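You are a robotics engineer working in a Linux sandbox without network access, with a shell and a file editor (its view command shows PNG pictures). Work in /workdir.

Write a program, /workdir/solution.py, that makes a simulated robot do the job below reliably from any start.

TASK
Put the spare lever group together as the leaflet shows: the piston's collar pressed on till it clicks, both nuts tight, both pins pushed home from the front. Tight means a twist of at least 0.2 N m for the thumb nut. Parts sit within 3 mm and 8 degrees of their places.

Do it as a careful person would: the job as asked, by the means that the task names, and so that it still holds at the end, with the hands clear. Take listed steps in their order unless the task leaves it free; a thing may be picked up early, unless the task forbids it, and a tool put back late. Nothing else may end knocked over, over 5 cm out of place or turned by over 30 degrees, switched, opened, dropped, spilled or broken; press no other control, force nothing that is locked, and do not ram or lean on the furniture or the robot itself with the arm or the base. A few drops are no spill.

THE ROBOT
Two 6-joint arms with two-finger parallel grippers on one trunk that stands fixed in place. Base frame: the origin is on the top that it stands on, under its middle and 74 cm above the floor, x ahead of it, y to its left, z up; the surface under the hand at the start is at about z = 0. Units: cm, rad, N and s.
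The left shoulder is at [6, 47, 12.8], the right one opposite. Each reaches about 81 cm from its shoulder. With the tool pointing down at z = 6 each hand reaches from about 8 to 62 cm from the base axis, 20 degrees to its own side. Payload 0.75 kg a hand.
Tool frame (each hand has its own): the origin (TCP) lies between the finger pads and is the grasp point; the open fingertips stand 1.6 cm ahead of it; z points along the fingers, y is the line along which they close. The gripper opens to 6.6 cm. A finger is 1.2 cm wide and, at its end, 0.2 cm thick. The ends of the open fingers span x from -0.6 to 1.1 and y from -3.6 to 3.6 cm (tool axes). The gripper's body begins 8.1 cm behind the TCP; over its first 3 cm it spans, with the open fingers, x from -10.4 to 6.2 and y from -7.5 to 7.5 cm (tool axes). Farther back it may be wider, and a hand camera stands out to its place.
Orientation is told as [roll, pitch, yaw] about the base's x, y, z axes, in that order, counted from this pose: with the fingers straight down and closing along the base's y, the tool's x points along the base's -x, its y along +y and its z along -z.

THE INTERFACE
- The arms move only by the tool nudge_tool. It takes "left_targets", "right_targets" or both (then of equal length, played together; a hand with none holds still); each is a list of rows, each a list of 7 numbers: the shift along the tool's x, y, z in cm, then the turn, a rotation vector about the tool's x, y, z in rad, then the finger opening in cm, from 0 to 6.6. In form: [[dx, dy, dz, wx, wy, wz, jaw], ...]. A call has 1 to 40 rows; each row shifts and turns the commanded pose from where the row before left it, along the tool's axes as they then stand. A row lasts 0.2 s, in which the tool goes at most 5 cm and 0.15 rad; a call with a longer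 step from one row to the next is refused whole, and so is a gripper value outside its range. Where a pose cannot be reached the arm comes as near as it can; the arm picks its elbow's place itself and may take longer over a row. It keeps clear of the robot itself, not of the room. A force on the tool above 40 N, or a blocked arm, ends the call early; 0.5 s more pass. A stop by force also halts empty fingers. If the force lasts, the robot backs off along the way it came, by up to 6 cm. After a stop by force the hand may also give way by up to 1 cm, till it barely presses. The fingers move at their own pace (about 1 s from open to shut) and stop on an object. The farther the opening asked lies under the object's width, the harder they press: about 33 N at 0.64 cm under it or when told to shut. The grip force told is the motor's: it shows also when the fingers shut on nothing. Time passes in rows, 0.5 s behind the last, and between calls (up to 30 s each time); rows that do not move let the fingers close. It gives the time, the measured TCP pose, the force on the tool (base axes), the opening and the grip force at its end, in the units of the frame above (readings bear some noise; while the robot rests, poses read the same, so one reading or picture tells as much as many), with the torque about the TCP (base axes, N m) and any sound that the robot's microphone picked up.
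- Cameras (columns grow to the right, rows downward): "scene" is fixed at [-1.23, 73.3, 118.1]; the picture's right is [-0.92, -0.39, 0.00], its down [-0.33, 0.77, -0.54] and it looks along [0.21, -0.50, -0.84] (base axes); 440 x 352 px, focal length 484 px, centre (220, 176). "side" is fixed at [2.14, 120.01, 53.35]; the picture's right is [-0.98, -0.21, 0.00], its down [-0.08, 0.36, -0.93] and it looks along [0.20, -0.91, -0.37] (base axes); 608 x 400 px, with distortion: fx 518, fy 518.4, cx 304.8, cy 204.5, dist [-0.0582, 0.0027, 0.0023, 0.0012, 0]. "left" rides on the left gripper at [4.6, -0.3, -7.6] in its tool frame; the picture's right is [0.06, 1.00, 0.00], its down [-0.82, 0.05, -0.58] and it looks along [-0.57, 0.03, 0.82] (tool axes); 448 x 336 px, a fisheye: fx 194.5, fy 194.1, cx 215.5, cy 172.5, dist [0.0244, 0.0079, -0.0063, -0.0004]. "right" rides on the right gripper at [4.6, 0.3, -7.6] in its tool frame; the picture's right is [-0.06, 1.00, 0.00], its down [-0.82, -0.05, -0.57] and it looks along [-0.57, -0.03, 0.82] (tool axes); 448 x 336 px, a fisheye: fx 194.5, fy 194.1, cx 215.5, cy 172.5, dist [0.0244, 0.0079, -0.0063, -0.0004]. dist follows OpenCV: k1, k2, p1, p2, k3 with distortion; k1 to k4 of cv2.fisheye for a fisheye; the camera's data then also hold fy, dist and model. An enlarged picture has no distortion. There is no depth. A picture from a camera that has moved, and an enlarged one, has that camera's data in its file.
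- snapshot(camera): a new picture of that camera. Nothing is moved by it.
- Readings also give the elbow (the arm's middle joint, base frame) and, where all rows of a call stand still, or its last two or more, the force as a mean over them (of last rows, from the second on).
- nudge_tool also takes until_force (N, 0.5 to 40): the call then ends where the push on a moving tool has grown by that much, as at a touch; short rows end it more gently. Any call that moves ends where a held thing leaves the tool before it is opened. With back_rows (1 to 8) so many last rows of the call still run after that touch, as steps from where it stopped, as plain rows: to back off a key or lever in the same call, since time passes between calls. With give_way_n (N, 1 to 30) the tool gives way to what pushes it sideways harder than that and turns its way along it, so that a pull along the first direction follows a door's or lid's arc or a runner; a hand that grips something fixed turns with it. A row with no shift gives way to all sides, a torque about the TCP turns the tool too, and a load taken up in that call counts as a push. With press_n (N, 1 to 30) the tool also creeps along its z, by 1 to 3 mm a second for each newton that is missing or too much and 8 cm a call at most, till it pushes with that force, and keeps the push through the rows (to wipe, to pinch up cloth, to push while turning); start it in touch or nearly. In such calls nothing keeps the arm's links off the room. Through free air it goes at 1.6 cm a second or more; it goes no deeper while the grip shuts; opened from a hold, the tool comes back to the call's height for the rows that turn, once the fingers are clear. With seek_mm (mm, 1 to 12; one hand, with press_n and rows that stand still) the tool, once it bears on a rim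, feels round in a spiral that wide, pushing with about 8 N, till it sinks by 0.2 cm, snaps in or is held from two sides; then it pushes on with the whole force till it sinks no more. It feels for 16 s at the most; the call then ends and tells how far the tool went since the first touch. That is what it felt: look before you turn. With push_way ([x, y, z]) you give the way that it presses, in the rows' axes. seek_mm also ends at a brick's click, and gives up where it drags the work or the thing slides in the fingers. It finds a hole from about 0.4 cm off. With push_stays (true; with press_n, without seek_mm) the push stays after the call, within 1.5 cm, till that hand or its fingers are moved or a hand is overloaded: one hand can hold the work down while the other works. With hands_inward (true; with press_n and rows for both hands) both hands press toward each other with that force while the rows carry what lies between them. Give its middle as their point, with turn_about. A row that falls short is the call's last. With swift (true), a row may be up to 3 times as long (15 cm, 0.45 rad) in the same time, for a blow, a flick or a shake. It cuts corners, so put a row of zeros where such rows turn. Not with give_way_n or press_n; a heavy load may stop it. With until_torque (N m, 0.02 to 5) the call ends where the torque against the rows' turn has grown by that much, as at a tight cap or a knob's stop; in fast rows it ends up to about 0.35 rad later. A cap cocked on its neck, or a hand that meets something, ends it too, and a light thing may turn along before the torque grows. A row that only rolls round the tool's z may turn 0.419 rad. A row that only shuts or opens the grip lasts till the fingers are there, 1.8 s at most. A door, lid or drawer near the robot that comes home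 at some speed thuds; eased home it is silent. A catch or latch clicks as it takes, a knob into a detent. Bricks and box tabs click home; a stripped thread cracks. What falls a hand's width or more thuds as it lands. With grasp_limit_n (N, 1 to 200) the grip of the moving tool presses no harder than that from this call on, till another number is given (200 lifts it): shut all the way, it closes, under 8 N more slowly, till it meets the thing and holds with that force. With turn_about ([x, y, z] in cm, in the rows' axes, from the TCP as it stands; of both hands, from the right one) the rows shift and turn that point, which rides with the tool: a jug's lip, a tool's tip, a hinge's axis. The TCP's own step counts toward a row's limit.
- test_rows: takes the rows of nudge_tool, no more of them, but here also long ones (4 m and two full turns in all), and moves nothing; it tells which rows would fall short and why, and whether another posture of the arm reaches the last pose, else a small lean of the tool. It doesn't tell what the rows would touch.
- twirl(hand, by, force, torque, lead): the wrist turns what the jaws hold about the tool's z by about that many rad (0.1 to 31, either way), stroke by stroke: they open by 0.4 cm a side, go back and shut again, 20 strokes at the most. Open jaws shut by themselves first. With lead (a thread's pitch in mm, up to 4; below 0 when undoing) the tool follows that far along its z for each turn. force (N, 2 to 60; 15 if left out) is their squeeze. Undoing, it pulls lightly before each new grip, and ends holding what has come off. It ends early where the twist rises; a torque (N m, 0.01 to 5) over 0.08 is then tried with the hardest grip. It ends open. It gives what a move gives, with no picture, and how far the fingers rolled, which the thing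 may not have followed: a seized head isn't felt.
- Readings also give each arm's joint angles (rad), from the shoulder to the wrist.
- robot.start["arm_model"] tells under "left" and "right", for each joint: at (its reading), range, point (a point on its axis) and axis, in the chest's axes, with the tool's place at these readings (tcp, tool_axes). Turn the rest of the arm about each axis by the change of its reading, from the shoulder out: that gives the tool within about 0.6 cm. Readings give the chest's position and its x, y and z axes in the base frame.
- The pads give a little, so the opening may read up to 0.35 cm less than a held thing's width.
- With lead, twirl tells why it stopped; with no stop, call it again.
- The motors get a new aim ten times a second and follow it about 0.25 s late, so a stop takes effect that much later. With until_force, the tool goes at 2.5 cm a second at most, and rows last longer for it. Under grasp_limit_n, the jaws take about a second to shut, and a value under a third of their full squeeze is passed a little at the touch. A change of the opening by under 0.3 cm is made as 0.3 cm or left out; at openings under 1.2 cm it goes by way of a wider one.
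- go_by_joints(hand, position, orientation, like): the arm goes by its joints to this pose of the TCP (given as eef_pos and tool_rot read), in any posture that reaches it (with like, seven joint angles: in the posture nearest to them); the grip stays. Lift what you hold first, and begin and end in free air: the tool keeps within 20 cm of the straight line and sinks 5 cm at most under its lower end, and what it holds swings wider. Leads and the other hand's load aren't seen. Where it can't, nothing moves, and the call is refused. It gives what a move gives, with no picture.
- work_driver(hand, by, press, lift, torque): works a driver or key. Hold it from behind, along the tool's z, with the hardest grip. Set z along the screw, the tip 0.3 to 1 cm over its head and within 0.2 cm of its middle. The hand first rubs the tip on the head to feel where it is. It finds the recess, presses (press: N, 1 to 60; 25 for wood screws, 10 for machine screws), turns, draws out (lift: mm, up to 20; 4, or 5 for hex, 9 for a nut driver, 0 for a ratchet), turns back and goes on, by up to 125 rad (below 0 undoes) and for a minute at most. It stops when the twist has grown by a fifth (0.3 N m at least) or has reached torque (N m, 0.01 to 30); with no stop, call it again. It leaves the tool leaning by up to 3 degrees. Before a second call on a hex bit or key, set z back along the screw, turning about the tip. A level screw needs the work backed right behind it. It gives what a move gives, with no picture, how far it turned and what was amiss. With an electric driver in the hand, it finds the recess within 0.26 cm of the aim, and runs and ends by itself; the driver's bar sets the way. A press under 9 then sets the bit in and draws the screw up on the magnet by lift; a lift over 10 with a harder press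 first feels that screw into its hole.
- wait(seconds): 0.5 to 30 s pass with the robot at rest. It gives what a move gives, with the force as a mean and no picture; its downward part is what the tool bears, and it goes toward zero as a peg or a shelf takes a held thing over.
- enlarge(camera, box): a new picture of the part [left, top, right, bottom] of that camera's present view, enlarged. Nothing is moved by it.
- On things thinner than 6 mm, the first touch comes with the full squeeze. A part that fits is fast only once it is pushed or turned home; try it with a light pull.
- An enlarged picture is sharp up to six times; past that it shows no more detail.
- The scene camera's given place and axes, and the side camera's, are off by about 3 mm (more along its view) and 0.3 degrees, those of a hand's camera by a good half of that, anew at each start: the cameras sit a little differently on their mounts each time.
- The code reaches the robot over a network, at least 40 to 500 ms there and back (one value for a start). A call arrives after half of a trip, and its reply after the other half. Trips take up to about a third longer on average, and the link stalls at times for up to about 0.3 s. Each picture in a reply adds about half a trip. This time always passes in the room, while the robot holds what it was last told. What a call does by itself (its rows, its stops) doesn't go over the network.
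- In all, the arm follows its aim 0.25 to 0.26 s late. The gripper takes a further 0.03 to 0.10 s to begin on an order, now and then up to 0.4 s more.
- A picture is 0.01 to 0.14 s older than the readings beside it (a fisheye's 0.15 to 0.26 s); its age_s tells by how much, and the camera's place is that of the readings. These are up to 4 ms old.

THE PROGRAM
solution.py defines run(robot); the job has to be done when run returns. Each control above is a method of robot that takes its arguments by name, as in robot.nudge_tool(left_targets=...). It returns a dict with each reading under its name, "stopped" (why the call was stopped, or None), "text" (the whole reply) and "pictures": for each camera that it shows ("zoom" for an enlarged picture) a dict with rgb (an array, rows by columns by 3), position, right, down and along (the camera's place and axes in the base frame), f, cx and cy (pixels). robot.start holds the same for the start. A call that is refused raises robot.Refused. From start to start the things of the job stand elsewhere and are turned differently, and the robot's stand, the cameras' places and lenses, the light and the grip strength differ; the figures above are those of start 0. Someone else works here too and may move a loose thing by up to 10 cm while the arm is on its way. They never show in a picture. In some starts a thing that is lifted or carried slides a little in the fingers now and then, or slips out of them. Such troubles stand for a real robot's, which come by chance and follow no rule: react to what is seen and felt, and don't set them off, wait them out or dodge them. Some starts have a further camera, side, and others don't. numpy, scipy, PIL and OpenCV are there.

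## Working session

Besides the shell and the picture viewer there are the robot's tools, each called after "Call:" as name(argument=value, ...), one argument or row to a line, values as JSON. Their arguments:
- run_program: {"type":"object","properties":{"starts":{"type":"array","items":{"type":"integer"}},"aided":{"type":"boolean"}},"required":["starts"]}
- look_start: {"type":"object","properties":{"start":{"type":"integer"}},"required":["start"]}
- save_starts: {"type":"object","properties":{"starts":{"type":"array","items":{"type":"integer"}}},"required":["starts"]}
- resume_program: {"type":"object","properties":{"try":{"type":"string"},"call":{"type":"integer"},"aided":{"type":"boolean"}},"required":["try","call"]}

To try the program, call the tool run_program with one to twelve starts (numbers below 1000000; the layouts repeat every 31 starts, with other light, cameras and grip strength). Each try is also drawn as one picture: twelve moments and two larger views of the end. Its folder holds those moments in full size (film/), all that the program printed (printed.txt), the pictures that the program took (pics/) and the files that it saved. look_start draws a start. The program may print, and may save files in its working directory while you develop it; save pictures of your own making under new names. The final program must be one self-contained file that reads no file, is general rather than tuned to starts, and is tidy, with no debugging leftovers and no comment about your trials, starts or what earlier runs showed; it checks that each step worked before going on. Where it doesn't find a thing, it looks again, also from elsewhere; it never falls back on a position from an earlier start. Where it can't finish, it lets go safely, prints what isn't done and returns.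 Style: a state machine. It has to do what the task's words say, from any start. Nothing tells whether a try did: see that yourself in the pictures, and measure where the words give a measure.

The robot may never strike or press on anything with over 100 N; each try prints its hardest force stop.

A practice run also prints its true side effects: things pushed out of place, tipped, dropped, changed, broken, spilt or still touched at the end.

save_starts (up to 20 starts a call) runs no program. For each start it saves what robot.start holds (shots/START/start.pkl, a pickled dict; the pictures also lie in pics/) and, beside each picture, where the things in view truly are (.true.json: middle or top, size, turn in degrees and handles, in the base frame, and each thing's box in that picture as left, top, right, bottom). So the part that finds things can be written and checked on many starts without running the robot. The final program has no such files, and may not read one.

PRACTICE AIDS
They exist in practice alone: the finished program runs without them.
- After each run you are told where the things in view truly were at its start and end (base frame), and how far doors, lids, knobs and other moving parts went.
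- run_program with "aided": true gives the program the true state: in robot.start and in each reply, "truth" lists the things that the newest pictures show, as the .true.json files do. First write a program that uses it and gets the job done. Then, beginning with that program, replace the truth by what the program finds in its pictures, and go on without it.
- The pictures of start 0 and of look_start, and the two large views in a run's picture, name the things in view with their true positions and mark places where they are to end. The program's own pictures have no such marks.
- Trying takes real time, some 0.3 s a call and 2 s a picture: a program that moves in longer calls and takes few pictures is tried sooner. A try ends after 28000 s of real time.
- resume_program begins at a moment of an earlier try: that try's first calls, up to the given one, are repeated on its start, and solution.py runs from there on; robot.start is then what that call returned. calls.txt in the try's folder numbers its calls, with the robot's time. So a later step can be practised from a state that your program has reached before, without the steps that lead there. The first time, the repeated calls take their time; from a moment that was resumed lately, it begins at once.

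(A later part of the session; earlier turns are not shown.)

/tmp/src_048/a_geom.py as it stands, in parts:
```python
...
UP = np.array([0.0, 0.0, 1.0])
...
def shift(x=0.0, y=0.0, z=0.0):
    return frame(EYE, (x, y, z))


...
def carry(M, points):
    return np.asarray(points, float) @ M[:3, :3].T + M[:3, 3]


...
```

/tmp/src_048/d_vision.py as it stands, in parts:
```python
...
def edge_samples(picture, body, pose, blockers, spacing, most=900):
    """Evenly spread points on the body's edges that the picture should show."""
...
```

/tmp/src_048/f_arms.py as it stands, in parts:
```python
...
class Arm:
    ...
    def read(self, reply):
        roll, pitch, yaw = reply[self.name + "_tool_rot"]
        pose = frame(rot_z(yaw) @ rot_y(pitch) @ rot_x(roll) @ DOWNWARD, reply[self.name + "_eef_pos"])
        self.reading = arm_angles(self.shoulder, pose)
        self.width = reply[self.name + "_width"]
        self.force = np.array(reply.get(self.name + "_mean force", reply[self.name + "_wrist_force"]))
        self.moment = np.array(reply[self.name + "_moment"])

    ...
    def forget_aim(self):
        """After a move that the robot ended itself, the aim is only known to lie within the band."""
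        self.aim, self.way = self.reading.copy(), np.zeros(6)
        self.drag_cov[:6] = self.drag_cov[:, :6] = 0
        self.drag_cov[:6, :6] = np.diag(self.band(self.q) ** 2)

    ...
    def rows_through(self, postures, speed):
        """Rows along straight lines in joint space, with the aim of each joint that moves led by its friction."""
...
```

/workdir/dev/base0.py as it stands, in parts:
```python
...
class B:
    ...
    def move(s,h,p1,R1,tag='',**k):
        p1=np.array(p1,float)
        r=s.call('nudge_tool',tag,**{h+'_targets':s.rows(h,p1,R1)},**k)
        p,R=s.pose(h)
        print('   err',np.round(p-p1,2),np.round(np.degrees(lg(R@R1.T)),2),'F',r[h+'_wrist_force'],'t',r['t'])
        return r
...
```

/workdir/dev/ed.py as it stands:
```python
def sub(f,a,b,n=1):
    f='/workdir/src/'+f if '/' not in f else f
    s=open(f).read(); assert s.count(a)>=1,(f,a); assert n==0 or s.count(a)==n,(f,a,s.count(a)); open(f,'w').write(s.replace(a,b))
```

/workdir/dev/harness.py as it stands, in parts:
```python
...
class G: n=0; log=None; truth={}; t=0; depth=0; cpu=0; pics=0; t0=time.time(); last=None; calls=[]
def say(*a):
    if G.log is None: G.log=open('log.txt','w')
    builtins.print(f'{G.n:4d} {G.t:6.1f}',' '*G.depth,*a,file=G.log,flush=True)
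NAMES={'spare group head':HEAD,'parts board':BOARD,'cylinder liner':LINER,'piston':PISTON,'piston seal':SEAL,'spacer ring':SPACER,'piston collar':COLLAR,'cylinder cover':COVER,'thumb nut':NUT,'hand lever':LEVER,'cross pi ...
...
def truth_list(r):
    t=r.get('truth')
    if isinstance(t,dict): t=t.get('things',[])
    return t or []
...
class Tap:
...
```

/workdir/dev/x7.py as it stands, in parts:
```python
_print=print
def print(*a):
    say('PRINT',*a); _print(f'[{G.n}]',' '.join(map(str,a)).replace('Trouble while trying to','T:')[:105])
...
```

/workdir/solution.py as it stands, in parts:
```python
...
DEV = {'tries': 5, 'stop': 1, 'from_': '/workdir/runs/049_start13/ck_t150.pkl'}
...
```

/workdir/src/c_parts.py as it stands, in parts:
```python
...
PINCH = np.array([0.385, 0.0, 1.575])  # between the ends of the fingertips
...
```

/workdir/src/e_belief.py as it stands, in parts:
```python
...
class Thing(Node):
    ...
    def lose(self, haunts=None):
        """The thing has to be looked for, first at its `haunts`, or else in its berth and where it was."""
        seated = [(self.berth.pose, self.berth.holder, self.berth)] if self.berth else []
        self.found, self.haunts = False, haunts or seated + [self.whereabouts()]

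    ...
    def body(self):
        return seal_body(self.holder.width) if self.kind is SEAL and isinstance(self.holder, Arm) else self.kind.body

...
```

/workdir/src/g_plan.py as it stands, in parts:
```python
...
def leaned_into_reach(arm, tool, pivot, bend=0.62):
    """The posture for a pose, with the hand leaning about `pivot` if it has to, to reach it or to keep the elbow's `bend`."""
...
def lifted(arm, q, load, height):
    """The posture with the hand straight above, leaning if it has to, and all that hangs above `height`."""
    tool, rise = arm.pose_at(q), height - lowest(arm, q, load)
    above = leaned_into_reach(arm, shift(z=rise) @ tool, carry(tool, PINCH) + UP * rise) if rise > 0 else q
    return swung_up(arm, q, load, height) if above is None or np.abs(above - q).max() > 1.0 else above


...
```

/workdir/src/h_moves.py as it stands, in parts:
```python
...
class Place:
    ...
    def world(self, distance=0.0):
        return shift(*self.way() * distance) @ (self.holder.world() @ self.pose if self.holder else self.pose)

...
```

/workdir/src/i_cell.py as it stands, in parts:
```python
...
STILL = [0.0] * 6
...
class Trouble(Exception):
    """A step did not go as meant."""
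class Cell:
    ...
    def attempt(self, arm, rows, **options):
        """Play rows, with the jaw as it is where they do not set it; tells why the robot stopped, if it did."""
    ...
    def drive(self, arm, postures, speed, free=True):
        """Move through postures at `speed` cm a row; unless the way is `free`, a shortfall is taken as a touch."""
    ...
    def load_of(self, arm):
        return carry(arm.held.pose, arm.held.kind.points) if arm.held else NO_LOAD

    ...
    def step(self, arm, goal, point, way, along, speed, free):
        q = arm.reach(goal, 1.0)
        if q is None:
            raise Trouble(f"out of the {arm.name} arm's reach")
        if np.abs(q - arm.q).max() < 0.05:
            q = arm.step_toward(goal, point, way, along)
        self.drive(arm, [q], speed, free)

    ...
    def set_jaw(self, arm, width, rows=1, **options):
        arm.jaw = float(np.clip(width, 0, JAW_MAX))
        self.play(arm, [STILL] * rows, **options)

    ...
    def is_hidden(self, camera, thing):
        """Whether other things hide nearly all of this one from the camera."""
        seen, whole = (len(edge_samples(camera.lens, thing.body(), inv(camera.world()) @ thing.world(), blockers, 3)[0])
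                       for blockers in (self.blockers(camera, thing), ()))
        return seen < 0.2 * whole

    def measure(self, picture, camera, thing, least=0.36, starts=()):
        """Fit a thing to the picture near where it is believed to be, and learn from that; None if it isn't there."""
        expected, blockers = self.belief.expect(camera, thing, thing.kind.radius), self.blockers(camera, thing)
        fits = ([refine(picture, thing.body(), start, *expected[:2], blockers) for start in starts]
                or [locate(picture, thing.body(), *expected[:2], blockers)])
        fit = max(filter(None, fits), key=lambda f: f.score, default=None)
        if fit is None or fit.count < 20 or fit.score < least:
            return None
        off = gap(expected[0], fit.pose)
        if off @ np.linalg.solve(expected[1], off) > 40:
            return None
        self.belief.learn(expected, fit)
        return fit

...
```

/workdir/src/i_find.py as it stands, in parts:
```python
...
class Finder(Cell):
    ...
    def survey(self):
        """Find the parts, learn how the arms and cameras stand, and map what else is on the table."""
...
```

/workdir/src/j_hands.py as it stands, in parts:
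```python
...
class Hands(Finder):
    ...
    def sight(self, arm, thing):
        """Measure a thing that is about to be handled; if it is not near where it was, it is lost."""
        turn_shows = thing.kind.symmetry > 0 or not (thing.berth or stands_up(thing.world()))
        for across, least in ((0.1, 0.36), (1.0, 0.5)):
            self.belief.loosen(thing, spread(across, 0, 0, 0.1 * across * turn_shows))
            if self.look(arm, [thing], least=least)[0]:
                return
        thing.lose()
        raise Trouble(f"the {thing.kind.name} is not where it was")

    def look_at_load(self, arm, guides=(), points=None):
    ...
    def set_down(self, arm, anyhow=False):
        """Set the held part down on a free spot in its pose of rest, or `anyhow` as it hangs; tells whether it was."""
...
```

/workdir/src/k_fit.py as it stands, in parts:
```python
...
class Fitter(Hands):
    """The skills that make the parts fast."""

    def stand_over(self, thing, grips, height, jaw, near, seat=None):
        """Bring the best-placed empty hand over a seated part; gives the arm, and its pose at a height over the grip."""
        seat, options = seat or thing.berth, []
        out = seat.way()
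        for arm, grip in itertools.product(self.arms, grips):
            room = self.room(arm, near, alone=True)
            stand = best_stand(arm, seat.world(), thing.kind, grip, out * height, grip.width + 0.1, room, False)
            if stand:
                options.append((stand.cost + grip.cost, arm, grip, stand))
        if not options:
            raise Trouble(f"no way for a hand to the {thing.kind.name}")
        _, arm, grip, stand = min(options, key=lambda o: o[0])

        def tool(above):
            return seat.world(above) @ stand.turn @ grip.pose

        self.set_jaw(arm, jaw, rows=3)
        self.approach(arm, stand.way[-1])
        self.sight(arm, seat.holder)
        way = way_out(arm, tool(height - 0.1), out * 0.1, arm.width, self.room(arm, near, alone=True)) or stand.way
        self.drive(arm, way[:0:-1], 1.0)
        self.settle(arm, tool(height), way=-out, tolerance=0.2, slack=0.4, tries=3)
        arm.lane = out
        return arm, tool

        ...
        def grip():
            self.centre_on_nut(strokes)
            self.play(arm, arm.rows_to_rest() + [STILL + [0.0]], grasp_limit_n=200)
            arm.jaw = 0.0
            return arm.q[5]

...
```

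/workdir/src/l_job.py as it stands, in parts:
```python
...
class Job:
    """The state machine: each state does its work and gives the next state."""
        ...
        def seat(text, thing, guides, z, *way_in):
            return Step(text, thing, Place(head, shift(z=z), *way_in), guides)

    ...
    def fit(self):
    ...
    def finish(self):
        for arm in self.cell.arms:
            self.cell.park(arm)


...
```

View /tmp/m.png

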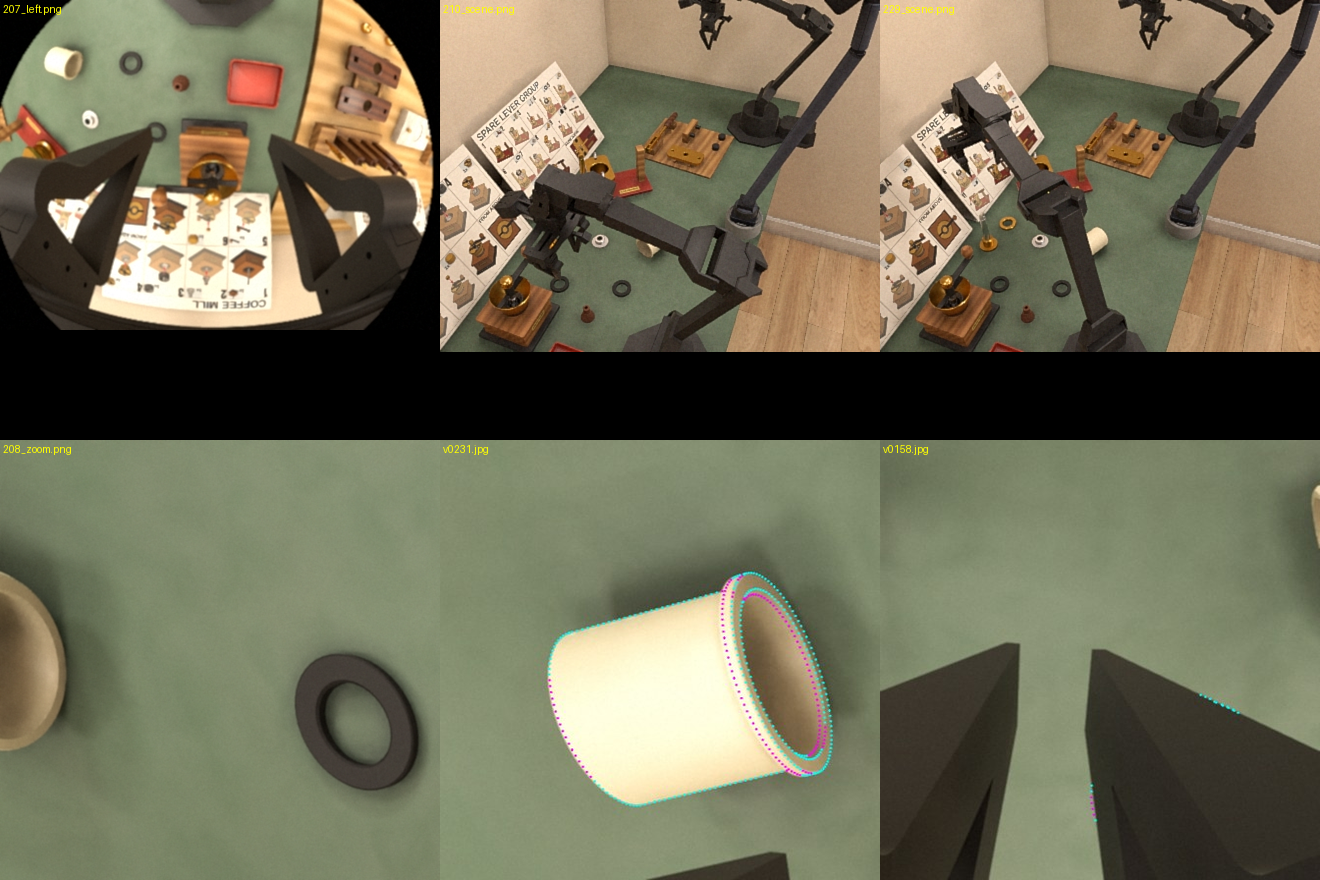

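```bash
cd /workdir && cat src/d_vision.py && sed -n 60,132p src/e_belief.py
```

```text
# ---------------------------------------------------------------- pictures, and fitting shapes to their edges

class Picture:
    """A camera's picture with its lens; `pose` is the camera's place as the robot tells it."""

    BINS = 8

    def __init__(self, data):
        self.rgb = np.asarray(data["rgb"])
        self.height, self.width = self.rgb.shape[:2]
        self.f = np.array([data["f"], data.get("fy", data["f"])], float)
        self.centre = np.array([data["cx"], data["cy"]], float)
        self.lens, self.dist = data.get("model"), np.array(data.get("dist", ()), float)
        u, _, vt = np.linalg.svd(np.array([data["right"], data["down"], data["along"]], float).T)
        self.pose = frame(u @ vt, data["position"])
        self._gradient, self._maps = None, {}

    def project(self, points):
        """Pixels (whole numbers at their middles) of points given in the camera's axes."""
        points = np.asarray(points, float)
        xy, z = points[..., :2], points[..., 2:]
        if self.lens == "fisheye":
            r = np.linalg.norm(xy, axis=-1, keepdims=True) + 1e-9
            a = np.minimum(np.arctan2(r, z), 1.6)
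            xy = xy / r * a * (1 + sum(k * a ** (2 * i + 2) for i, k in enumerate(self.dist)))
        else:
            xy = xy / np.maximum(z, 0.05)
            if len(self.dist):
                k1, k2, p1, p2, k3 = self.dist
                x, y = xy[..., :1], xy[..., 1:]
                s = np.minimum(x * x + y * y, 2.0)
                xy = xy * (1 + k1 * s + k2 * s * s + k3 * s ** 3) + np.concatenate(
                    [2 * p1 * x * y + p2 * (s + 2 * x * x), p1 * (s + 2 * y * y) + 2 * p2 * x * y], -1)
        return xy * self.f + self.centre - 0.5

    def shows(self, uv, margin=3):
        inside = ((uv[..., 0] > margin) & (uv[..., 0] < self.width - 1 - margin)
                  & (uv[..., 1] > margin) & (uv[..., 1] < self.height - 1 - margin))
        if self.lens == "fisheye":
            inside &= np.linalg.norm((uv - self.centre) / self.f, axis=-1) < 1.08
        return inside

    @property
    def gradient(self):
        """Colour gradients along the columns and rows, with the darks stretched."""
        if self._gradient is None:
            image = cv2.GaussianBlur(np.sqrt(self.rgb.astype(np.float32) + 8) * 22, (0, 0), 0.7)
            self._gradient = [cv2.Sobel(image, cv2.CV_32F, i, 1 - i, ksize=3, scale=1 / 8) for i in (1, 0)]
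        return self._gradient

    def edge_maps(self, blur):
        """For each direction, how near each pixel is to an edge that runs across it, from 0 to 1."""
        if blur not in self._maps:
            gx, gy = self.gradient
            xx, yy, xy = (gx * gx).sum(2), (gy * gy).sum(2), (gx * gy).sum(2)
            angle = 0.5 * np.arctan2(2 * xy, xx - yy)
            power = np.sqrt(xx + yy)
            power = power ** 2 / (power ** 2 + 5.0 ** 2) * (power >= 0.8 * cv2.dilate(power, np.ones((3, 3))))
            disc = cv2.getStructuringElement(cv2.MORPH_ELLIPSE, (2 * int(blur) + 1,) * 2)
            maps = []
            for b in range(self.BINS):
                off = wrap(angle - b * math.pi / self.BINS, math.pi)
                near = cv2.dilate((power * np.exp(-(off / 0.33) ** 2)).astype(np.float32), disc)
                maps.append(cv2.GaussianBlur(near, (0, 0), 0.6 * blur))
            self._maps[blur] = np.array(maps)
        return self._maps[blur]

    def edges_across(self, uv, normal, reach):
        """The strength, from 0 to 1, and the exact offset of the edges on each normal within reach."""
        offsets = np.arange(-reach - 1, reach + 2, dtype=np.float32)
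        along = np.c_[-normal[:, 1], normal[:, 0]]
        spots = uv[:, None] + normal[:, None] * offsets[None, :, None]
        gx, gy = (sum(cv2.remap(g, (spots + along[:, None] * s).astype(np.float32), None, cv2.INTER_LINEAR)
                      for s in (-1.5, 0, 1.5)) / 3 for g in self.gradient)
        nx, ny = normal[:, 0, None, None], normal[:, 1, None, None]
        across = np.linalg.norm(gx * nx + gy * ny, axis=2)
        aside = np.linalg.norm(gy * nx - gx * ny, axis=2)[:, 1:-1]
        before, here, after = across[:, :-2], across[:, 1:-1], across[:, 2:]
        peak = (here > before) & (here >= after)
        fine = 0.5 * (before - after) / np.minimum(before - 2 * here + after, -1e-6)
        strength = peak * here ** 2 / (here ** 2 + 4.0 ** 2) * np.exp(-(np.arctan2(aside, here) / 0.45) ** 2)
        strength *= (here / (here + 25.0)) ** 0.3 * 1.25
        return np.minimum(strength, 1), offsets[1:-1] + np.clip(fine, -0.5, 0.5)


class Fit:
    """A body's pose in a camera's axes, what the edges tell about it, and how well they match."""

    def __init__(self, pose, info, score, count):
        self.pose, self.info, self.score, self.count = pose, info, score, count


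def edge_samples(picture, body, pose, blockers, spacing, most=900):
    """Evenly spread points on the body's edges that the picture should show."""
    eye = inv(pose)[:3, 3]
    pixel = max(norm(pose[:3, 3]), 6.0) / picture.f[0]
    points, tangents = visible_edges(body, eye, max(0.05, spacing * pixel), [(inv(pose) @ M, b) for M, b in blockers])
    uv, _, length = project_edges(picture, pose, points, tangents)
    keep = np.flatnonzero(picture.shows(uv) & (carry(pose, points)[:, 2] > 1) & (length * pixel > 0.2))
    if len(keep) > most:
        keep = keep[np.linspace(0, len(keep) - 1, most).astype(int)]
    return points[keep], tangents[keep]


def project_edges(picture, pose, points, tangents):
    uv = picture.project(carry(pose, points))
    run = (picture.project(carry(pose, points + 0.01 * tangents)) - uv) / 0.01
    return uv, unit(np.c_[-run[:, 1], run[:, 0]]), np.linalg.norm(run, axis=1)


def edge_slopes(picture, pose, points, normal):
    """How far each point moves along its normal, in pixels, for a step of the pose."""
    where = carry(pose, points)
    uv = picture.project(where)
    slope = np.stack([((picture.project(where + 1e-3 * e) - uv) * normal).sum(1) / 1e-3 for e in EYE], 1)
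    return np.c_[slope, np.cross(where - pose[:3, 3], slope)]


def match_edges(picture, uv, normal, sigma):
    """For each point: the offset to its edge, the weight of that, and how sure the match is."""
    strength, offset = picture.edges_across(uv, normal, int(math.ceil(3 * sigma)))
    near = strength * np.exp(-0.5 * (offset / sigma) ** 2)
    total = near.sum(1)
    return (near * offset).sum(1) / (total + 1e-9), total / (total + 0.15), near.max(1)


def refine(picture, body, pose, guess, spread, blockers=(), sigmas=(4, 2.5, 1.5, 1.0)):
    """Pull the pose onto the picture's edges; `guess` with its covariance `spread` holds what they leave open."""
    prior = np.linalg.inv(spread)
    for sigma in sigmas:
        points, tangents = edge_samples(picture, body, pose, blockers, 4)
        if len(points) < 8:
            return None
        for _ in range(4):
            uv, normal, _ = project_edges(picture, pose, points, tangents)
            offset, weight, sure = match_edges(picture, uv, normal, sigma)
            slopes = edge_slopes(picture, pose, points, normal)
            weight = weight / (1.2 ** 2 + sigma ** 2)
            info = slopes.T @ (slopes * weight[:, None])
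            step = np.linalg.solve(info + prior, slopes.T @ (weight * offset) * 1.3 + prior @ gap(pose, guess))
            pose = nudged(pose, step)
            if np.abs(slopes @ step).max() < 0.1 * sigma:
                break
    return Fit(pose, info, float(sure.mean()), len(points))


def slide(picture, body, pose, spread, blockers, tries):
    """Slide the body's outline over the picture as far as `spread` allows; gives the best places with their scores."""
    points, tangents = edge_samples(picture, body, pose, blockers, 7, 260)
    if len(points) < 8:
        return []
    uv, normal, _ = project_edges(picture, pose, points, tangents)
    moves = np.stack([edge_slopes(picture, pose, points, np.tile(e, (len(points), 1))).mean(0) for e in np.eye(2)])
    wander = moves @ spread @ moves.T + np.eye(2)
    reach = np.minimum(3 * np.sqrt(np.diag(wander)), 130)
    pitch = max(1, int(round(reach.max() / 28)))
    du, dv = (np.arange(-(r // pitch), r // pitch + 1).astype(int) * pitch for r in reach)
    maps = picture.edge_maps(max(2, pitch))
    bins = np.round(np.arctan2(normal[:, 1], normal[:, 0]) / math.pi * picture.BINS).astype(int) % picture.BINS
    u, v = np.round(uv[:, :1]).astype(int) + du, np.round(uv[:, 1:]).astype(int) + dv
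    inside = ((v >= 0) & (v < picture.height))[:, :, None] & ((u >= 0) & (u < picture.width))[:, None, :]
    values = maps[bins[:, None, None], v.clip(0, picture.height - 1)[:, :, None], u.clip(0, picture.width - 1)[:, None, :]]
    offsets = np.stack(np.meshgrid(du, dv), -1)
    score = np.where(inside, values, 0.25).mean(0) - 0.004 * (offsets @ np.linalg.inv(wander) * offsets).sum(-1)
    score = score.astype(np.float32)
    peaks = np.argwhere(score >= cv2.dilate(score, np.ones((5, 5))))
    peaks = sorted(peaks, key=lambda p: -score[p[0], p[1]])[:tries]
    gain = spread @ moves.T @ np.linalg.inv(wander)
    return [(float(score[i, j]), nudged(pose, gain @ offsets[i, j])) for i, j in peaks]


def locate(picture, body, guess, spread, blockers=(), starts=None, tries=3):
    """The best fit of a body near a guess, in the camera's axes; None if the picture does not show it."""
    if starts is None:
        starts = [guess] + [nudged(guess, sign * s) for s in unsure_steps(picture, body, guess, spread)
                            for sign in (1, -1)]
    found = sorted((c for pose in starts for c in slide(picture, body, pose, spread, blockers, 2)), key=lambda c: -c[0])
    fits = [refine(picture, body, pose, guess, spread, blockers) for _, pose in found[:tries]]
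    fits = [f for f in fits if f]
    prior = np.linalg.inv(spread)
    return max(fits, key=lambda f: f.score - 0.002 * gap(f.pose, guess) @ prior @ gap(f.pose, guess), default=None)


def unsure_steps(picture, body, pose, spread):
    """Likely steps of the pose that change the outline by more than a slide."""
    points, tangents = edge_samples(picture, body, pose, (), 10, 150)
    if len(points) < 8:
        return []
    slopes = [edge_slopes(picture, pose, points, np.tile(e, (len(points), 1))) for e in np.eye(2)]
    bend = np.vstack([s - s.mean(0) for s in slopes]) / math.sqrt(len(points))
    root = np.linalg.cholesky(spread)
    _, size, ways = np.linalg.svd(bend @ root, full_matrices=False)
    return [root @ way * k for s, way in zip(size[:3], ways) for k in ((0.8, 1.7) if s > 5 else (1.2,)) if s > 2]


    def __init__(self, belief, pose, cov, holder=None):
        self.belief, self.slot = belief, belief.enrol(self)
        self.put(pose, cov, holder)

    def put(self, pose, cov, holder=None):
        self.pose, self.holder = pose, holder
        self.belief.restart(self, cov)

    def world(self):
        return self.holder.world() @ self.pose if self.holder else self.pose

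    def slopes(self, point):
        """How a point that rides on this node shifts and turns for a step of the filter's state."""
        slopes = self.holder.slopes(point) if self.holder else np.zeros((6, len(self.belief.cov)))
        axes = self.holder.world()[:3, :3] if self.holder else EYE
        slopes[:, self.slot] += lever_to(point, self.world()[:3, 3]) @ in_axes(axes)
        return slopes

    def correct(self, step):
        self.pose = nudged(self.pose, step)


class Thing(Node):
    """A part, lost until it is put somewhere; `berth` is the place that it has to be drawn out of, if any."""

    def __init__(self, belief, kind):
        super().__init__(belief, np.eye(4), np.zeros((6, 6)))
        self.kind, self.found, self.haunts, self.taken_from = kind, False, [], None

    def put(self, pose, cov, holder=None, berth=None):
        super().put(pose, cov, holder)
        self.found, self.berth = True, berth

    def whereabouts(self):
        return self.pose, self.holder, self.berth

    def lose(self, haunts=None):
        """The thing has to be looked for, first at its `haunts`, or else in its berth and where it was."""
        seated = [(self.berth.pose, self.berth.holder, self.berth)] if self.berth else []
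        self.found, self.haunts = False, haunts or seated + [self.whereabouts()]

    @property
    def lost(self):
        return not self.found or isinstance(self.holder, Thing) and self.holder.lost

    @property
    def placed(self):
        return bool(self.found or self.haunts) and (not isinstance(self.holder, Thing) or self.holder.placed)

    def body(self):
        return seal_body(self.holder.width) if self.kind is SEAL and isinstance(self.holder, Arm) else self.kind.body

    def points(self):
        return carry(self.world(), self.kind.points)

    def middle(self):
        return carry(self.world(), self.kind.middle)

    def solids(self):
        return posed(self.world(), self.kind.solids)


class Camera(Node):
    """A camera, fixed or on a hand; `lens` is its picture from the start."""

    def __init__(self, belief, name, data, arm=None):
        self.name, self.lens, self.table_hue = name, Picture(data), None
        if arm:
            super().__init__(belief, inv(arm.world()) @ self.lens.pose, spread(0.2, 0.17, 0.003, 0.003), arm)
        else:
            super().__init__(belief, self.lens.pose, spread(0.4, 0.5, 0.006, 0.006))
```

```bash
cd /workdir && cat > /tmp/e1.py <<'E'
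exec(open('dev/ed.py').read())
sub('i_cell.py','''        if fit is None or fit.count < 20 or fit.score < least:
            return None
''','''        should_show = len(edge_samples(picture, thing.body(), expected[0], blockers, 4)[0])
        if fit is None or fit.count < max(20, 0.3 * should_show) or fit.score < least:
            return None
''')
sub('j_hands.py','''        thing.lose()
        raise Trouble(f"the {thing.kind.name} is not where it was")
''','''        if thing.berth and self.is_hidden(arm.camera, thing):
            raise Trouble(f"the {thing.kind.name} is hidden")
        thing.lose()
        raise Trouble(f"the {thing.kind.name} is not where it was")
''')
sub('k_fit.py','''    """The skills that make the parts fast."""

''','''    """The skills that make the parts fast."""

    def __init__(self, robot):
        super().__init__(robot)
        self.stands_tried = []

''')
sub('k_fit.py','''        for arm, grip in itertools.product(self.arms, grips):
            room''','''        for arm, (index, grip) in itertools.product(self.arms, enumerate(grips)):
            room''')
sub('k_fit.py','''                options.append((stand.cost + grip.cost, arm, grip, stand))
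''','''                options.append((stand.cost + grip.cost + self.stands_tried.count((thing, arm, index)), arm, index, stand))
''')
sub('k_fit.py','''        _, arm, grip, stand = min(options, key=lambda o: o[0])

        def tool(above):
            return seat.world(above) @ stand.turn @ grip.pose
''','''        _, arm, index, stand = min(options, key=lambda o: o[0])
        self.stands_tried.append((thing, arm, index))

        def tool(above):
            return seat.world(above) @ stand.turn @ grips[index].pose
''')
E
python3 /tmp/e1.py; cat dev/ed.py; cat dev/build.py; grep -a "left the tool" runs/04[5-9]*/log.txt | cut -c1-200 | grep -a PRINT | cut -c1-150
```

```text
def sub(f,a,b,n=1):
    f='/workdir/src/'+f if '/' not in f else f
    s=open(f).read(); assert s.count(a)>=1,(f,a); assert n==0 or s.count(a)==n,(f,a,s.count(a)); open(f,'w').write(s.replace(a,b))
"""python3 dev/build.py [experiment.py] [KEY=value ...]: builds solution.py; with no arguments the clean one."""
import sys,glob
src=''.join(open(f).read().rstrip('\n')+'\n\n\n' for f in sorted(glob.glob('/workdir/src/*.py'))).rstrip('\n')+'\n'
args=sys.argv[1:]
if args:
    opts={a.split('=')[0]:eval(a.split('=',1)[1]) for a in args if '=' in a}
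    src+='\nDEV = '+repr(opts)+'\n'+open('/workdir/dev/harness.py').read()
    for a in args:
        if a.endswith('.py'): src+='\n'+open('/workdir/dev/'+a).read()
open('/workdir/solution.py','w').write(src)
compile(src,'solution.py','exec'); print(len(src.splitlines()),'lines')
runs/045_start13/log.txt: 280  426.0  PRINT Trouble while trying to put the second seal on: the left arm stopped in row 18 (left hand): the held thing
runs/045_start3/log.txt:  98  122.0  PRINT Trouble while trying to put the liner in: the left arm stopped in row 7 (left hand): the held thing left th
runs/046_start12/log.txt: 378  487.6  PRINT Trouble while trying to put the cover on: the right arm stopped in row 18 (right hand): the held thing lef
runs/047_start10/log.txt: 294  375.6  PRINT Trouble while trying to put the collar on: the left arm stopped in row 11 (left hand): the held thing left
runs/047_start5/log.txt: 243  420.7  PRINT Trouble while trying to put the spacer ring on: the left arm stopped in row 11 (left hand): the held thing 
runs/047_start7/log.txt: 275  469.5  PRINT Trouble while trying to put the spacer ring on: the right arm stopped in row 4 (right hand): the held thing
runs/048_start11/log.txt: 156  232.2  PRINT Trouble while trying to put the piston in: the left arm stopped in row 4 (left hand): the held thing left 
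runs/048_start11/log.txt: 178  272.5  PRINT Trouble while trying to put the first seal on: the left arm stopped in row 4 (left hand): the held thing l
runs/048_start16/log.txt: 186  229.9  PRINT Trouble while trying to put the first seal on: the left arm stopped in row 5 (left hand): the held thing l
runs/048_start21/log.txt: 395  557.0  PRINT Trouble while trying to put the cover on: the left arm stopped in row 11 (left hand): the held thing left 
runs/049_start13/log.txt: 150  175.5  PRINT Trouble while trying to put the liner in: the left arm stopped in row 8 (left hand): the held thing left t
runs/049_start15/log.txt: 211  301.2  PRINT Trouble while trying to put the spacer ring on: the left arm stopped in row 6 (left hand): the held thing 
runs/049_start21/log.txt: 343  469.6  PRINT Trouble while trying to put the cover on: the right arm stopped in row 9 (right hand): the held thing left
runs/049_start25/log.txt: 780 1266.6  PRINT Trouble while trying to tighten a thumb nut: the right arm stopped in row 4 (right hand): the held thing l
```

```bash
cd /workdir && cat > dev/x8.py <<'E'
# rehearsal: let parts fall on purpose and see whether they are found and taken up again
def true_of(kind):
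    return [(t['centre'],t['tilt']) for t in truth_list(G.last or {}) if NAMES.get(t['name']) is kind]
def rehearse(job,step,rng):
    cell=job.cell; job.steps=[step]; job.step=step; dropped=False; job.state=job.choose; t0=G.n
    while job.state and job.state not in (job.finish,job.give_up):
        if job.state==job.fit and not dropped:
            arm=job.move.arm; dropped=True
            z=carry(step.thing.world(),step.thing.kind.points)[:,2].min(); up=max(0.0,rng.uniform(*DEV.get('high',(5,13)))-z)
            q=leaned_into_reach(arm,shift(z=up)@arm.world(),carry(arm.world(),PINCH)+UP*up)
            if q is not None: cell.drive(arm,[q],2.0)
            rows=arm.rows_through([lifted(arm,arm.q,cell.load_of(arm),up+z+6)+rng.normal(0,0.03,6)*(1,0,0,2,2,2)],2.0)
            arm.jaw=min(6.6,arm.width+0.6); cell.attempt(arm,rows+[STILL]*2); cell.set_jaw(arm,0.0,rows=8); arm.forget_aim()
            say('DROPPED'); job.state=job.recover; step.troubles+=1; t0=G.n; continue
        if job.state==job.fit and job.move.place is step.place:
            print('OK',step.thing.kind.name,'calls',G.n-t0,'troubles',step.troubles,'relays',step.relays)
            arm=job.move.arm; cell.set_down(arm,True); 
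            with suppress(Trouble): cell.sight(arm,step.thing)
            return
        try: job.state=job.state()
        except (Trouble,cell.robot.Refused) as trouble:
            say('PRINT',trouble); step.troubles+=1; job.state=job.recover
    print('FAILED',step.thing.kind.name,'found' if step.thing.found else 'lost',true_of(step.thing.kind))
    for arm in cell.arms:
        if arm.held: cell.set_down(arm,True)
    if not step.thing.found: step.thing.found=True
def run(robot):
    tap=Tap(robot)
    try:
        job=Job(tap); job.survey(); steps=list(job.steps); rng=np.random.default_rng(int(abs(robot.start['left_eef_pos'][0])*1000)+DEV.get('seed',0))
        for k in DEV['drop']: rehearse(job,steps[k],rng)
    except Exception:
        say(traceback.format_exc()); _print(traceback.format_exc()[-600:])
    finish()
E
python3 dev/build.py x7.py x8.py tries=4 ck=0 drop="[5,1,0,3,5,1]"
```

```text
2886 lines
```

Call:
run_program(
  starts=[31,34,35,39],
  aided=true,
)

```text
start 31: the program ran to its end; ended at 1701 s after 1628 calls; force stops 0; side effects: none; picture: runs/051_start31/film.png
truly, at the start (base frame, cm): spare group head middle [27.0, 6.0, 7.9], turned 89.0 degrees; cylinder liner middle [47.2, 15.1, 3.2], turned 58.0 degrees; piston middle [42.8, 34.7, 6.4], turned -104.0 degrees; piston seal middle [23.0, 31.2, 0.4], turned -112.0 degrees; piston seal middle [28.5, 39.6, 0.4], turned -136.0 degrees; spacer ring middle [39.2, 6.1, 0.4], turned 13.0 degrees; cylinder cover middle [29.2, -18.7, 2.3], turned -63.0 degrees; hand lever middle [42.4, -19.5, 3.9], turned -63.0 degrees; cross pin middle [36.0, -26.0, 3.4], turned -63.0 degrees; cross pin middle [38.2, -30.4, 3.4], turned -63.0 degrees; piston collar middle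 [34.5, 25.3, 0.8], turned -52.0 degrees; thumb nut middle [26.9, -29.9, 1.6], turned -63.0 degrees; thumb nut middle [31.8, -35.2, 1.6], turned 98.0 degrees; parts board middle [34.3, -23.4, 2.4], turned -63.0 degrees; lever group leaflet middle [64.3, 2.2, 13.3], turned -91.0 degrees; mill crank middle [41.6, 49.2, 16.3], turned -90.0 degrees
truly, at the end (base frame, cm): spare group head middle [27.0, 6.0, 7.9], turned 89.0 degrees; cylinder liner middle [35.8, -5.5, 2.8], turned -153.0 degrees; piston middle [13.0, 9.9, 6.4], turned 0.0 degrees; piston seal middle [23.0, 31.2, 0.4], turned -112.0 degrees; piston seal middle [28.5, 39.6, 0.4], turned -136.0 degrees; spacer ring middle [39.2, 6.1, 0.4], turned 13.0 degrees; cylinder cover middle [29.2, -18.7, 2.3], turned -63.0 degrees; hand lever middle [42.4, -19.5, 3.9], turned -63.0 degrees; cross pin middle [36.0, -26.0, 3.4], turned -63.0 degrees; cross pin middle [38.2, -30.4, 3.4], turned -63.0 degrees; piston collar middle [35.5, 25.1, 0.8], turned -49.0 degrees; thumb nut middle [26.9, -29.9, 1.6], turned -63.0 degrees; thumb nut middle [31.8, -35.2, 1.6], turned 98.0 degrees; mill crank middle [41.6, 49.2, 16.3], turned -90.0 degrees; crank nut middle [41.6, 53.4, 16.3], turned -90.0 degrees; mill hopper middle [41.6, 53.4, 11.5], turned -90.0 degrees
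[135] OK collar calls 18 troubles 1 relays 0
[222] OK piston calls 58 troubles 1 relays 1
[644] FAILED liner lost [([35.8, -5.5, 2.8], 87)]
[979] FAILED spacer ring found [([39.2, 6.1, 0.4], 0)]
[1306] FAILED collar found [([35.5, 25.1, 0.8], 0)]
[1628] FAILED piston found [([13.0, 9.9, 6.4], 0)]
calls 1628 t 1698.3 real 1371 cpu 342

start 34: the program ran to its end; ended at 679 s after 433 calls; force stops 0; side effects: none; picture: runs/051_start34/film.png
truly, at the start (base frame, cm): spare group head middle [36.1, -8.2, 7.9], turned -179.0 degrees; cylinder liner middle [37.7, 19.5, 3.2], turned 19.0 degrees; piston middle [47.2, 18.3, 6.4], turned -106.0 degrees; piston seal middle [18.4, 26.0, 0.4], turned -177.0 degrees; piston seal middle [25.3, 3.7, 0.4], turned -72.0 degrees; spacer ring middle [45.9, 10.0, 0.4], turned -158.0 degrees; cylinder cover middle [27.8, -27.5, 2.3], turned -93.0 degrees; hand lever middle [39.0, -34.7, 3.9], turned -93.0 degrees; cross pin middle [30.2, -37.1, 3.4], turned -93.0 degrees; cross pin middle [30.0, -42.1, 3.4], turned -93.0 degrees; piston collar middle [38.9, 2.8, 0.8], turned -80.0 degrees; thumb nut middle [20.4, -36.2, 1.6], turned -93.0 degrees; thumb nut middle [19.3, -43.9, 1.6], turned -27.0 degrees; crank nut middle [41.6, 43.4, 16.3], turned -90.0 degrees; mill crank middle [41.6, 39.2, 16.3], turned -90.0 degrees; mill hopper middle [41.6, 43.4, 11.5], turned -90.0 degrees
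truly, at the end (base frame, cm): spare group head middle [36.1, -8.2, 7.9], turned -179.0 degrees; cylinder liner middle [8.3, 15.0, 3.2], turned 165.0 degrees; piston middle [38.7, 23.9, 1.5], turned -125.0 degrees; piston seal middle [18.4, 26.0, 0.4], turned -177.0 degrees; piston seal middle [25.3, 3.7, 0.4], turned -72.0 degrees; spacer ring middle [15.7, -7.7, 0.4], turned 144.0 degrees; cylinder cover middle [27.8, -27.5, 2.3], turned -93.0 degrees; hand lever middle [39.0, -34.7, 3.9], turned -93.0 degrees; cross pin middle [30.2, -37.1, 3.4], turned -93.0 degrees; piston collar middle [35.7, 4.9, 0.8], turned -55.0 degrees; thumb nut middle [20.4, -36.2, 1.6], turned -93.0 degrees; thumb nut middle [19.3, -43.9, 1.6], turned -27.0 degrees; crank nut middle [41.6, 43.4, 16.3], turned -90.0 degrees; mill crank middle [41.6, 39.2, 16.3], turned -90.0 degrees; mill hopper middle [41.6, 43.4, 11.5], turned -90.0 degrees; ring burr middle [41.6, 43.4, 8.0], turned -90.0 degrees
[122] OK collar calls 18 troubles 1 relays 0
[160] FAILED piston found [([38.7, 23.9, 1.5], 99)]
[277] OK liner calls 77 troubles 3 relays 1
[368] OK spacer ring calls 45 troubles 3 relays 1
[422] OK collar calls 22 troubles 2 relays 0
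[433] FAILED piston found [([38.7, 23.9, 1.5], 99)]
calls 433 t 678.5 real 467 cpu 97

start 35: the program ran to its end; ended at 486 s after 383 calls; force stops 0; side effects: none; picture: runs/051_start35/film.png
truly, at the start (base frame, cm): spare group head middle [30.5, 7.2, 7.9], turned -99.0 degrees; cylinder liner middle [44.3, 16.4, 3.2], turned -71.0 degrees; piston middle [49.2, 34.8, 6.4], turned -64.0 degrees; piston seal middle [23.7, 31.1, 0.4], turned 146.0 degrees; piston seal middle [17.0, 0.6, 0.4], turned -157.0 degrees; spacer ring middle [45.0, 5.6, 0.4], turned 44.0 degrees; cylinder cover middle [27.8, -16.8, 2.3], turned -109.0 degrees; hand lever middle [36.5, -26.8, 3.9], turned -109.0 degrees; cross pin middle [27.4, -26.8, 3.4], turned -109.0 degrees; cross pin middle [25.8, -31.5, 3.4], turned -109.0 degrees; piston collar middle [32.0, 26.3, 0.8], turned 108.0 degrees; thumb nut middle [18.2, -23.1, 1.6], turned -109.0 degrees; thumb nut middle [16.3, -28.8, 1.6], turned -109.0 degrees; parts board middle [28.0, -23.8, 2.4], turned -109.0 degrees; lever group leaflet middle [62.7, -1.2, 13.3], turned -91.0 degrees; mill crank middle [41.6, 49.2, 16.3], turned -90.0 degrees
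truly, at the end (base frame, cm): spare group head middle [30.5, 7.2, 7.9], turned -99.0 degrees; cylinder liner middle [42.2, 16.3, 3.2], turned -69.0 degrees; piston middle [45.1, 30.3, 6.4], turned 0.0 degrees; piston seal middle [23.7, 31.1, 0.4], turned 146.0 degrees; piston seal middle [17.0, 0.6, 0.4], turned -157.0 degrees; spacer ring middle [45.4, 5.2, 0.4], turned 17.0 degrees; cylinder cover middle [27.8, -16.8, 2.3], turned -109.0 degrees; hand lever middle [36.5, -26.8, 3.9], turned -109.0 degrees; cross pin middle [27.4, -26.8, 3.4], turned -109.0 degrees; cross pin middle [25.8, -31.5, 3.4], turned -109.0 degrees; piston collar middle [32.6, 25.0, 0.8], turned 106.0 degrees; thumb nut middle [18.2, -23.1, 1.6], turned -109.0 degrees; thumb nut middle [16.3, -28.8, 1.6], turned -109.0 degrees; mill crank middle [41.6, 49.2, 16.3], turned -90.0 degrees; crank nut middle [41.6, 53.4, 16.3], turned -90.0 degrees; mill hopper middle [41.6, 53.4, 11.5], turned -90.0 degrees
[120] OK collar calls 19 troubles 1 relays 0
[172] OK piston calls 22 troubles 1 relays 0
[222] OK liner calls 20 troubles 1 relays 0
[273] OK spacer ring calls 23 troubles 1 relays 0
[322] OK collar calls 18 troubles 2 relays 0
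[372] OK piston calls 20 troubles 2 relays 0
calls 383 t 485.6 real 357 cpu 55

start 39: the program ran to its end; ended at 838 s after 530 calls; force stops 0; side effects: lg piston was dropped, not set down; lg collar was dropped, not set down; picture: runs/051_start39/film.png
truly, at the start (base frame, cm): spare group head middle [31.2, -7.7, 7.9], turned -160.0 degrees; cylinder liner middle [23.8, 7.9, 3.2], turned -17.0 degrees; piston middle [44.5, 10.3, 6.4], turned 38.0 degrees; piston seal middle [27.3, 19.4, 0.4], turned -98.0 degrees; piston seal middle [23.2, 28.7, 0.4], turned -137.0 degrees; spacer ring middle [45.8, 28.9, 0.4], turned 135.0 degrees; cylinder cover middle [31.4, -28.0, 2.3], turned -94.0 degrees; hand lever middle [42.4, -35.3, 3.9], turned -94.0 degrees; cross pin middle [33.6, -37.7, 3.4], turned -94.0 degrees; cross pin middle [33.3, -42.6, 3.4], turned -94.0 degrees; piston collar middle [32.5, 12.3, 0.8], turned -111.0 degrees; thumb nut middle [23.8, -36.5, 1.6], turned -94.0 degrees; thumb nut middle [23.4, -42.5, 1.6], turned -94.0 degrees; crank nut middle [41.6, 43.4, 16.3], turned -90.0 degrees; mill crank middle [41.6, 39.2, 16.3], turned -90.0 degrees; mill hopper middle [41.6, 43.4, 11.5], turned -90.0 degrees
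truly, at the end (base frame, cm): spare group head middle [31.2, -7.7, 7.9], turned -160.0 degrees; cylinder liner middle [22.3, 4.7, 3.2], turned 15.0 degrees; piston middle [16.2, -11.2, 1.5], turned 178.0 degrees; piston seal middle [27.3, 19.4, 0.4], turned -98.0 degrees; piston seal middle [23.2, 28.7, 0.4], turned -137.0 degrees; spacer ring middle [45.1, 27.3, 0.4], turned 147.0 degrees; cylinder cover middle [31.4, -28.0, 2.3], turned -94.0 degrees; hand lever middle [42.4, -35.3, 3.9], turned -94.0 degrees; cross pin middle [33.6, -37.7, 3.4], turned -94.0 degrees; cross pin middle [33.3, -42.6, 3.4], turned -94.0 degrees; piston collar middle [32.3, 9.8, 0.8], turned -34.0 degrees; thumb nut middle [23.8, -36.5, 1.6], turned -94.0 degrees; thumb nut middle [23.4, -42.5, 1.6], turned -94.0 degrees; crank nut middle [41.6, 43.4, 16.3], turned -90.0 degrees; mill crank middle [41.6, 39.2, 16.3], turned -90.0 degrees; mill hopper middle [41.6, 43.4, 11.5], turned -90.0 degrees
[121] OK collar calls 18 troubles 1 relays 0
[238] OK piston calls 86 troubles 3 relays 1
[380] OK liner calls 115 troubles 1 relays 1
[444] OK spacer ring calls 36 troubles 1 relays 0
[494] OK collar calls 21 troubles 2 relays 0
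[530] FAILED piston lost [([16.2, -11.2, 1.5], 99)]
calls 530 t 838.0 real 547 cpu 99
```

```bash
cd /workdir && for s in 34 39; do echo == $s; grep -a -E "PRINT|PLAN|DROPPED" runs/051_start$s/log.txt | cut -c1-150; done; echo == 31; grep -a -E "PRINT|PLAN|DROPPED" runs/051_start31/log.txt | cut -c1-150 | head -14;  awk '$1>250 && $1<400' runs/051_start31/log.txt | grep -a -E "rate \w+ liner \[ ?3[3-8]\.\S* +-[3-8]" | cut -c1-120
```

```text
== 34
 101  120.8  PLAN left cost 2.35 grip 1.78 home
 104  128.8  DROPPED
 122  151.2  PLAN left cost 2.39 grip 1.78 home
 122  151.2  PRINT OK collar calls 18 troubles 1 relays 0
 148  192.5  PLAN left cost 0.25 grip 0.00 RELAY
 151  199.2  DROPPED
 160  203.9  PRINT no grip for the piston
 160  203.9  PRINT no grip for the piston
 160  203.9  PRINT no grip for the piston
 160  203.9  PRINT FAILED piston found [([38.7, 23.9, 1.5], 99)]
 167  243.8  PRINT the liner is not where it was
 197  284.9  PLAN right cost 1.63 grip 1.14 home
 200  292.8  DROPPED
 229  338.5  PLAN left cost 0.47 grip 0.09 RELAY
 250  388.1  PRINT the liner is not where it was
 277  431.8  PLAN left cost 2.30 grip 1.78 home
 277  431.8  PRINT OK liner calls 77 troubles 3 relays 1
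 299  468.2  PRINT the grip on the spacer ring is 0.00 cm wide
 303  473.6  PRINT not in its place: spacer ring
 320  500.6  PLAN left cost 0.30 grip 0.07 RELAY
 323  507.6  DROPPED
 341  535.5  PLAN left cost 0.68 grip 0.64 RELAY
 368  588.1  PLAN right cost 0.29 grip 0.28 home
 368  588.1  PRINT OK spacer ring calls 45 troubles 3 relays 1
 397  626.2  PLAN right cost 1.61 grip 1.14 home
 400  633.1  DROPPED
 422  665.4  PLAN right cost 1.51 grip 1.14 home
 422  665.4  PRINT OK collar calls 22 troubles 2 relays 0
 433  678.5  PRINT FAILED piston found [([38.7, 23.9, 1.5], 99)]
== 39
 100  136.9  PLAN left cost 1.55 grip 1.14 home
 103  143.8  DROPPED
 121  166.8  PLAN left cost 1.55 grip 1.14 home
 121  166.8  PRINT OK collar calls 18 troubles 1 relays 0
 149  209.7  PLAN left cost 2.42 grip 1.74 home
 152  217.7  DROPPED
 185  269.8  PLAN left cost 2.88 grip 0.25 RELAY
 202  318.4  PRINT not in its place: collar
 217  344.7  PRINT the fingers met something beside the piston
 238  375.0  PLAN right cost 1.86 grip 1.24 home
 238  375.0  PRINT OK piston calls 86 troubles 3 relays 1
 262  418.5  PLAN right cost 0.47 grip 0.28 home
 265  425.9  DROPPED
 353  532.9  PLAN left cost 0.61 grip 0.01 RELAY
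 380  590.2  PLAN right cost 0.22 grip 0.07 home
 380  590.2  PRINT OK liner calls 115 troubles 1 relays 1
 405  636.1  PLAN left cost 1.80 grip 1.14 home
 408  643.8  DROPPED
 444  691.0  PLAN left cost 1.80 grip 1.14 home
 444  691.0  PRINT OK spacer ring calls 36 troubles 1 relays 0
 470  730.1  PLAN left cost 1.54 grip 1.14 home
 473  738.1  DROPPED
 494  767.9  PLAN left cost 1.66 grip 1.14 home
 494  767.9  PRINT OK collar calls 21 troubles 2 relays 0
 524  824.7  PLAN right cost 1.22 grip 0.88 home
 527  832.9  DROPPED
 530  838.0  PRINT FAILED piston lost [([16.2, -11.2, 1.5], 99)]
== 31
 114  144.6  PLAN left cost 0.09 grip 0.07 home
 117  152.9  DROPPED
 135  176.0  PLAN left cost 0.09 grip 0.07 home
 135  176.0  PRINT OK collar calls 18 troubles 1 relays 0
 161  214.2  PLAN left cost 0.44 grip 0.28 home
 164  222.2  DROPPED
 192  265.2  PLAN left cost 4.44 grip 0.01 RELAY
 222  325.0  PLAN left cost 0.46 grip 0.28 home
 222  325.0  PRINT OK piston calls 58 troubles 1 relays 1
 247  364.1  PLAN left cost 0.08 grip 0.07 home
 250  372.7  DROPPED
 389  499.8  PRINT not found: liner
 517  617.0  PRINT not found: liner
 644  731.7  PRINT not found: liner
 259  377.7        rate left liner [37.14 -8.63] 0.34 edges 0.39
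 260  377.7        rate left liner [37.05 -8.5 ] 0.33 edges 0.39
 262  377.7        rate right liner [37.43 -8.24] 0.00 edges 0.00
 300  414.8        rate left liner [36.97 -8.7 ] 0.26 edges 0.48
 343  457.9        rate right liner [37.53 -8.  ] 0.00 edges 0.00
```

```bash
cd /workdir && ls runs/051_start31/pics | awk -F_ '$1>=286 && $1<=440' | grep png | grep -v zoom | tr '\n' ' '; echo; ls runs/051_start31/pics | awk -F_ '$1>=286 && $1<=300' | grep png| tr '\n' ' '; awk '$1>=250 && $1<=263' runs/051_start31/log.txt | cut -c1-170
```

```text
290_left.png 297_right.png 299_scene.png 305_side.png 316_left.png 317_scene.png 326_left.png 331_left.png 337_scene.png 348_left.png 360_left.png 364_scene.png 375_left.png 379_right.png 381_scene.png 389_right.png 395_right.png 397_scene.png 406_right.png 411_right.png 413_scene.png 423_right.png 427_left.png 428_right.png 432_scene.png 438_side.png 
290_left.png 291_zoom.png 292_zoom.png 293_zoom.png 294_zoom.png 295_zoom.png 296_zoom.png 297_right.png 298_zoom.png 299_scene.png 300_zoom.png  250  372.7  . nudge l 8  pos [46.2  10.95 23.28] F [ 2.2 -1.1  2.7] M [ 0.09  0.2  -0.06] w 0.0 25.2  
 250  372.7  DROPPED
 250  372.7  STATE recover | put the liner in | real 268 cpu 45
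 250  372.7  check_load(left,_)
 251  374.1   . nudge l 3  pos [46.2  10.95 23.25] F [ 2.5 -1.3  2.4] M [ 0.07  0.18 -0.02] w 0.0 25.1  
 251  374.1  retreat(left)
 252  375.7   . nudge l 3 {'grasp_limit_n': 200} pos [46.19 10.94 23.23] F [-0.7  2.   0.7] M [-0.03  0.04 -0.02] w 0.81 0.1  
 252  375.7   withdraw(left,_)
 253  377.7    . nudge l 6  pos [46.2  10.92 25.88] F [ 1.  -1.6 -4.4] M [-0.11 -0.22  0.03] w 0.81 0.1  
 253  377.7  check_load(right,_)
 253  377.7  retreat(right)
 253  377.7  STATE search | put the liner in | real 270 cpu 45
 253  377.7  search()
 253  377.7   search_with(left)
 254  377.7    seen_at_haunt(left,liner)
 255  377.7       see liner REJECTED score 0.00 n 308 chi 0.4 off [0.13 0.06 0.05] [ 0.   0.  -0.1] sd 0.28 err [11.36 20.57  0.37] tilt 0.1/87 yaw -0.0/-153.0 cpu 0.2
 256  377.7       see liner REJECTED score 0.05 n 316 chi 9.5 off [2.6  1.07 1.18] [-0.8  0.5  0.7] sd 1.02 err [11.36 20.57  0.37] tilt 0.1/87 yaw -0.0/-153.0 cpu 0.4
 257  377.7       see liner REJECTED score 0.00 n 315 chi 0.1 off [-0.07 -0.01 -0.01] [-0.1 -0.   0. ] sd 0.28 err [10.75 15.64  0.4 ] tilt 0.0/87 yaw -51.0/-153.0 cpu 0.
 258  377.7       see liner REJECTED score 0.05 n 320 chi 11.6 off [3.   1.13 1.25] [-0.5  0.2  0.1] sd 1.02 err [10.75 15.64  0.4 ] tilt 0.0/87 yaw -51.0/-153.0 cpu 0.3
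 258  377.7     -> False
 258  377.7    spot(left,liner,_)
 258  377.7     -> False
 258  377.7    spot(left,liner,_)
 259  377.7        rate left liner [37.14 -8.63] 0.34 edges 0.39
 260  377.7        rate left liner [37.05 -8.5 ] 0.33 edges 0.39
 260  377.7     -> False
 260  377.7   search_with(right)
 261  377.7    seen_at_haunt(right,liner)
 261  377.7     -> False
 261  377.7    spot(right,liner,_)
 261  377.7     -> False
 261  377.7    spot(right,liner,_)
 262  377.7        rate right liner [37.43 -8.24] 0.00 edges 0.00
 262  377.7     -> False
 262  377.7   search_with(scene)
 263  377.7    seen_at_haunt(scene,liner)
```

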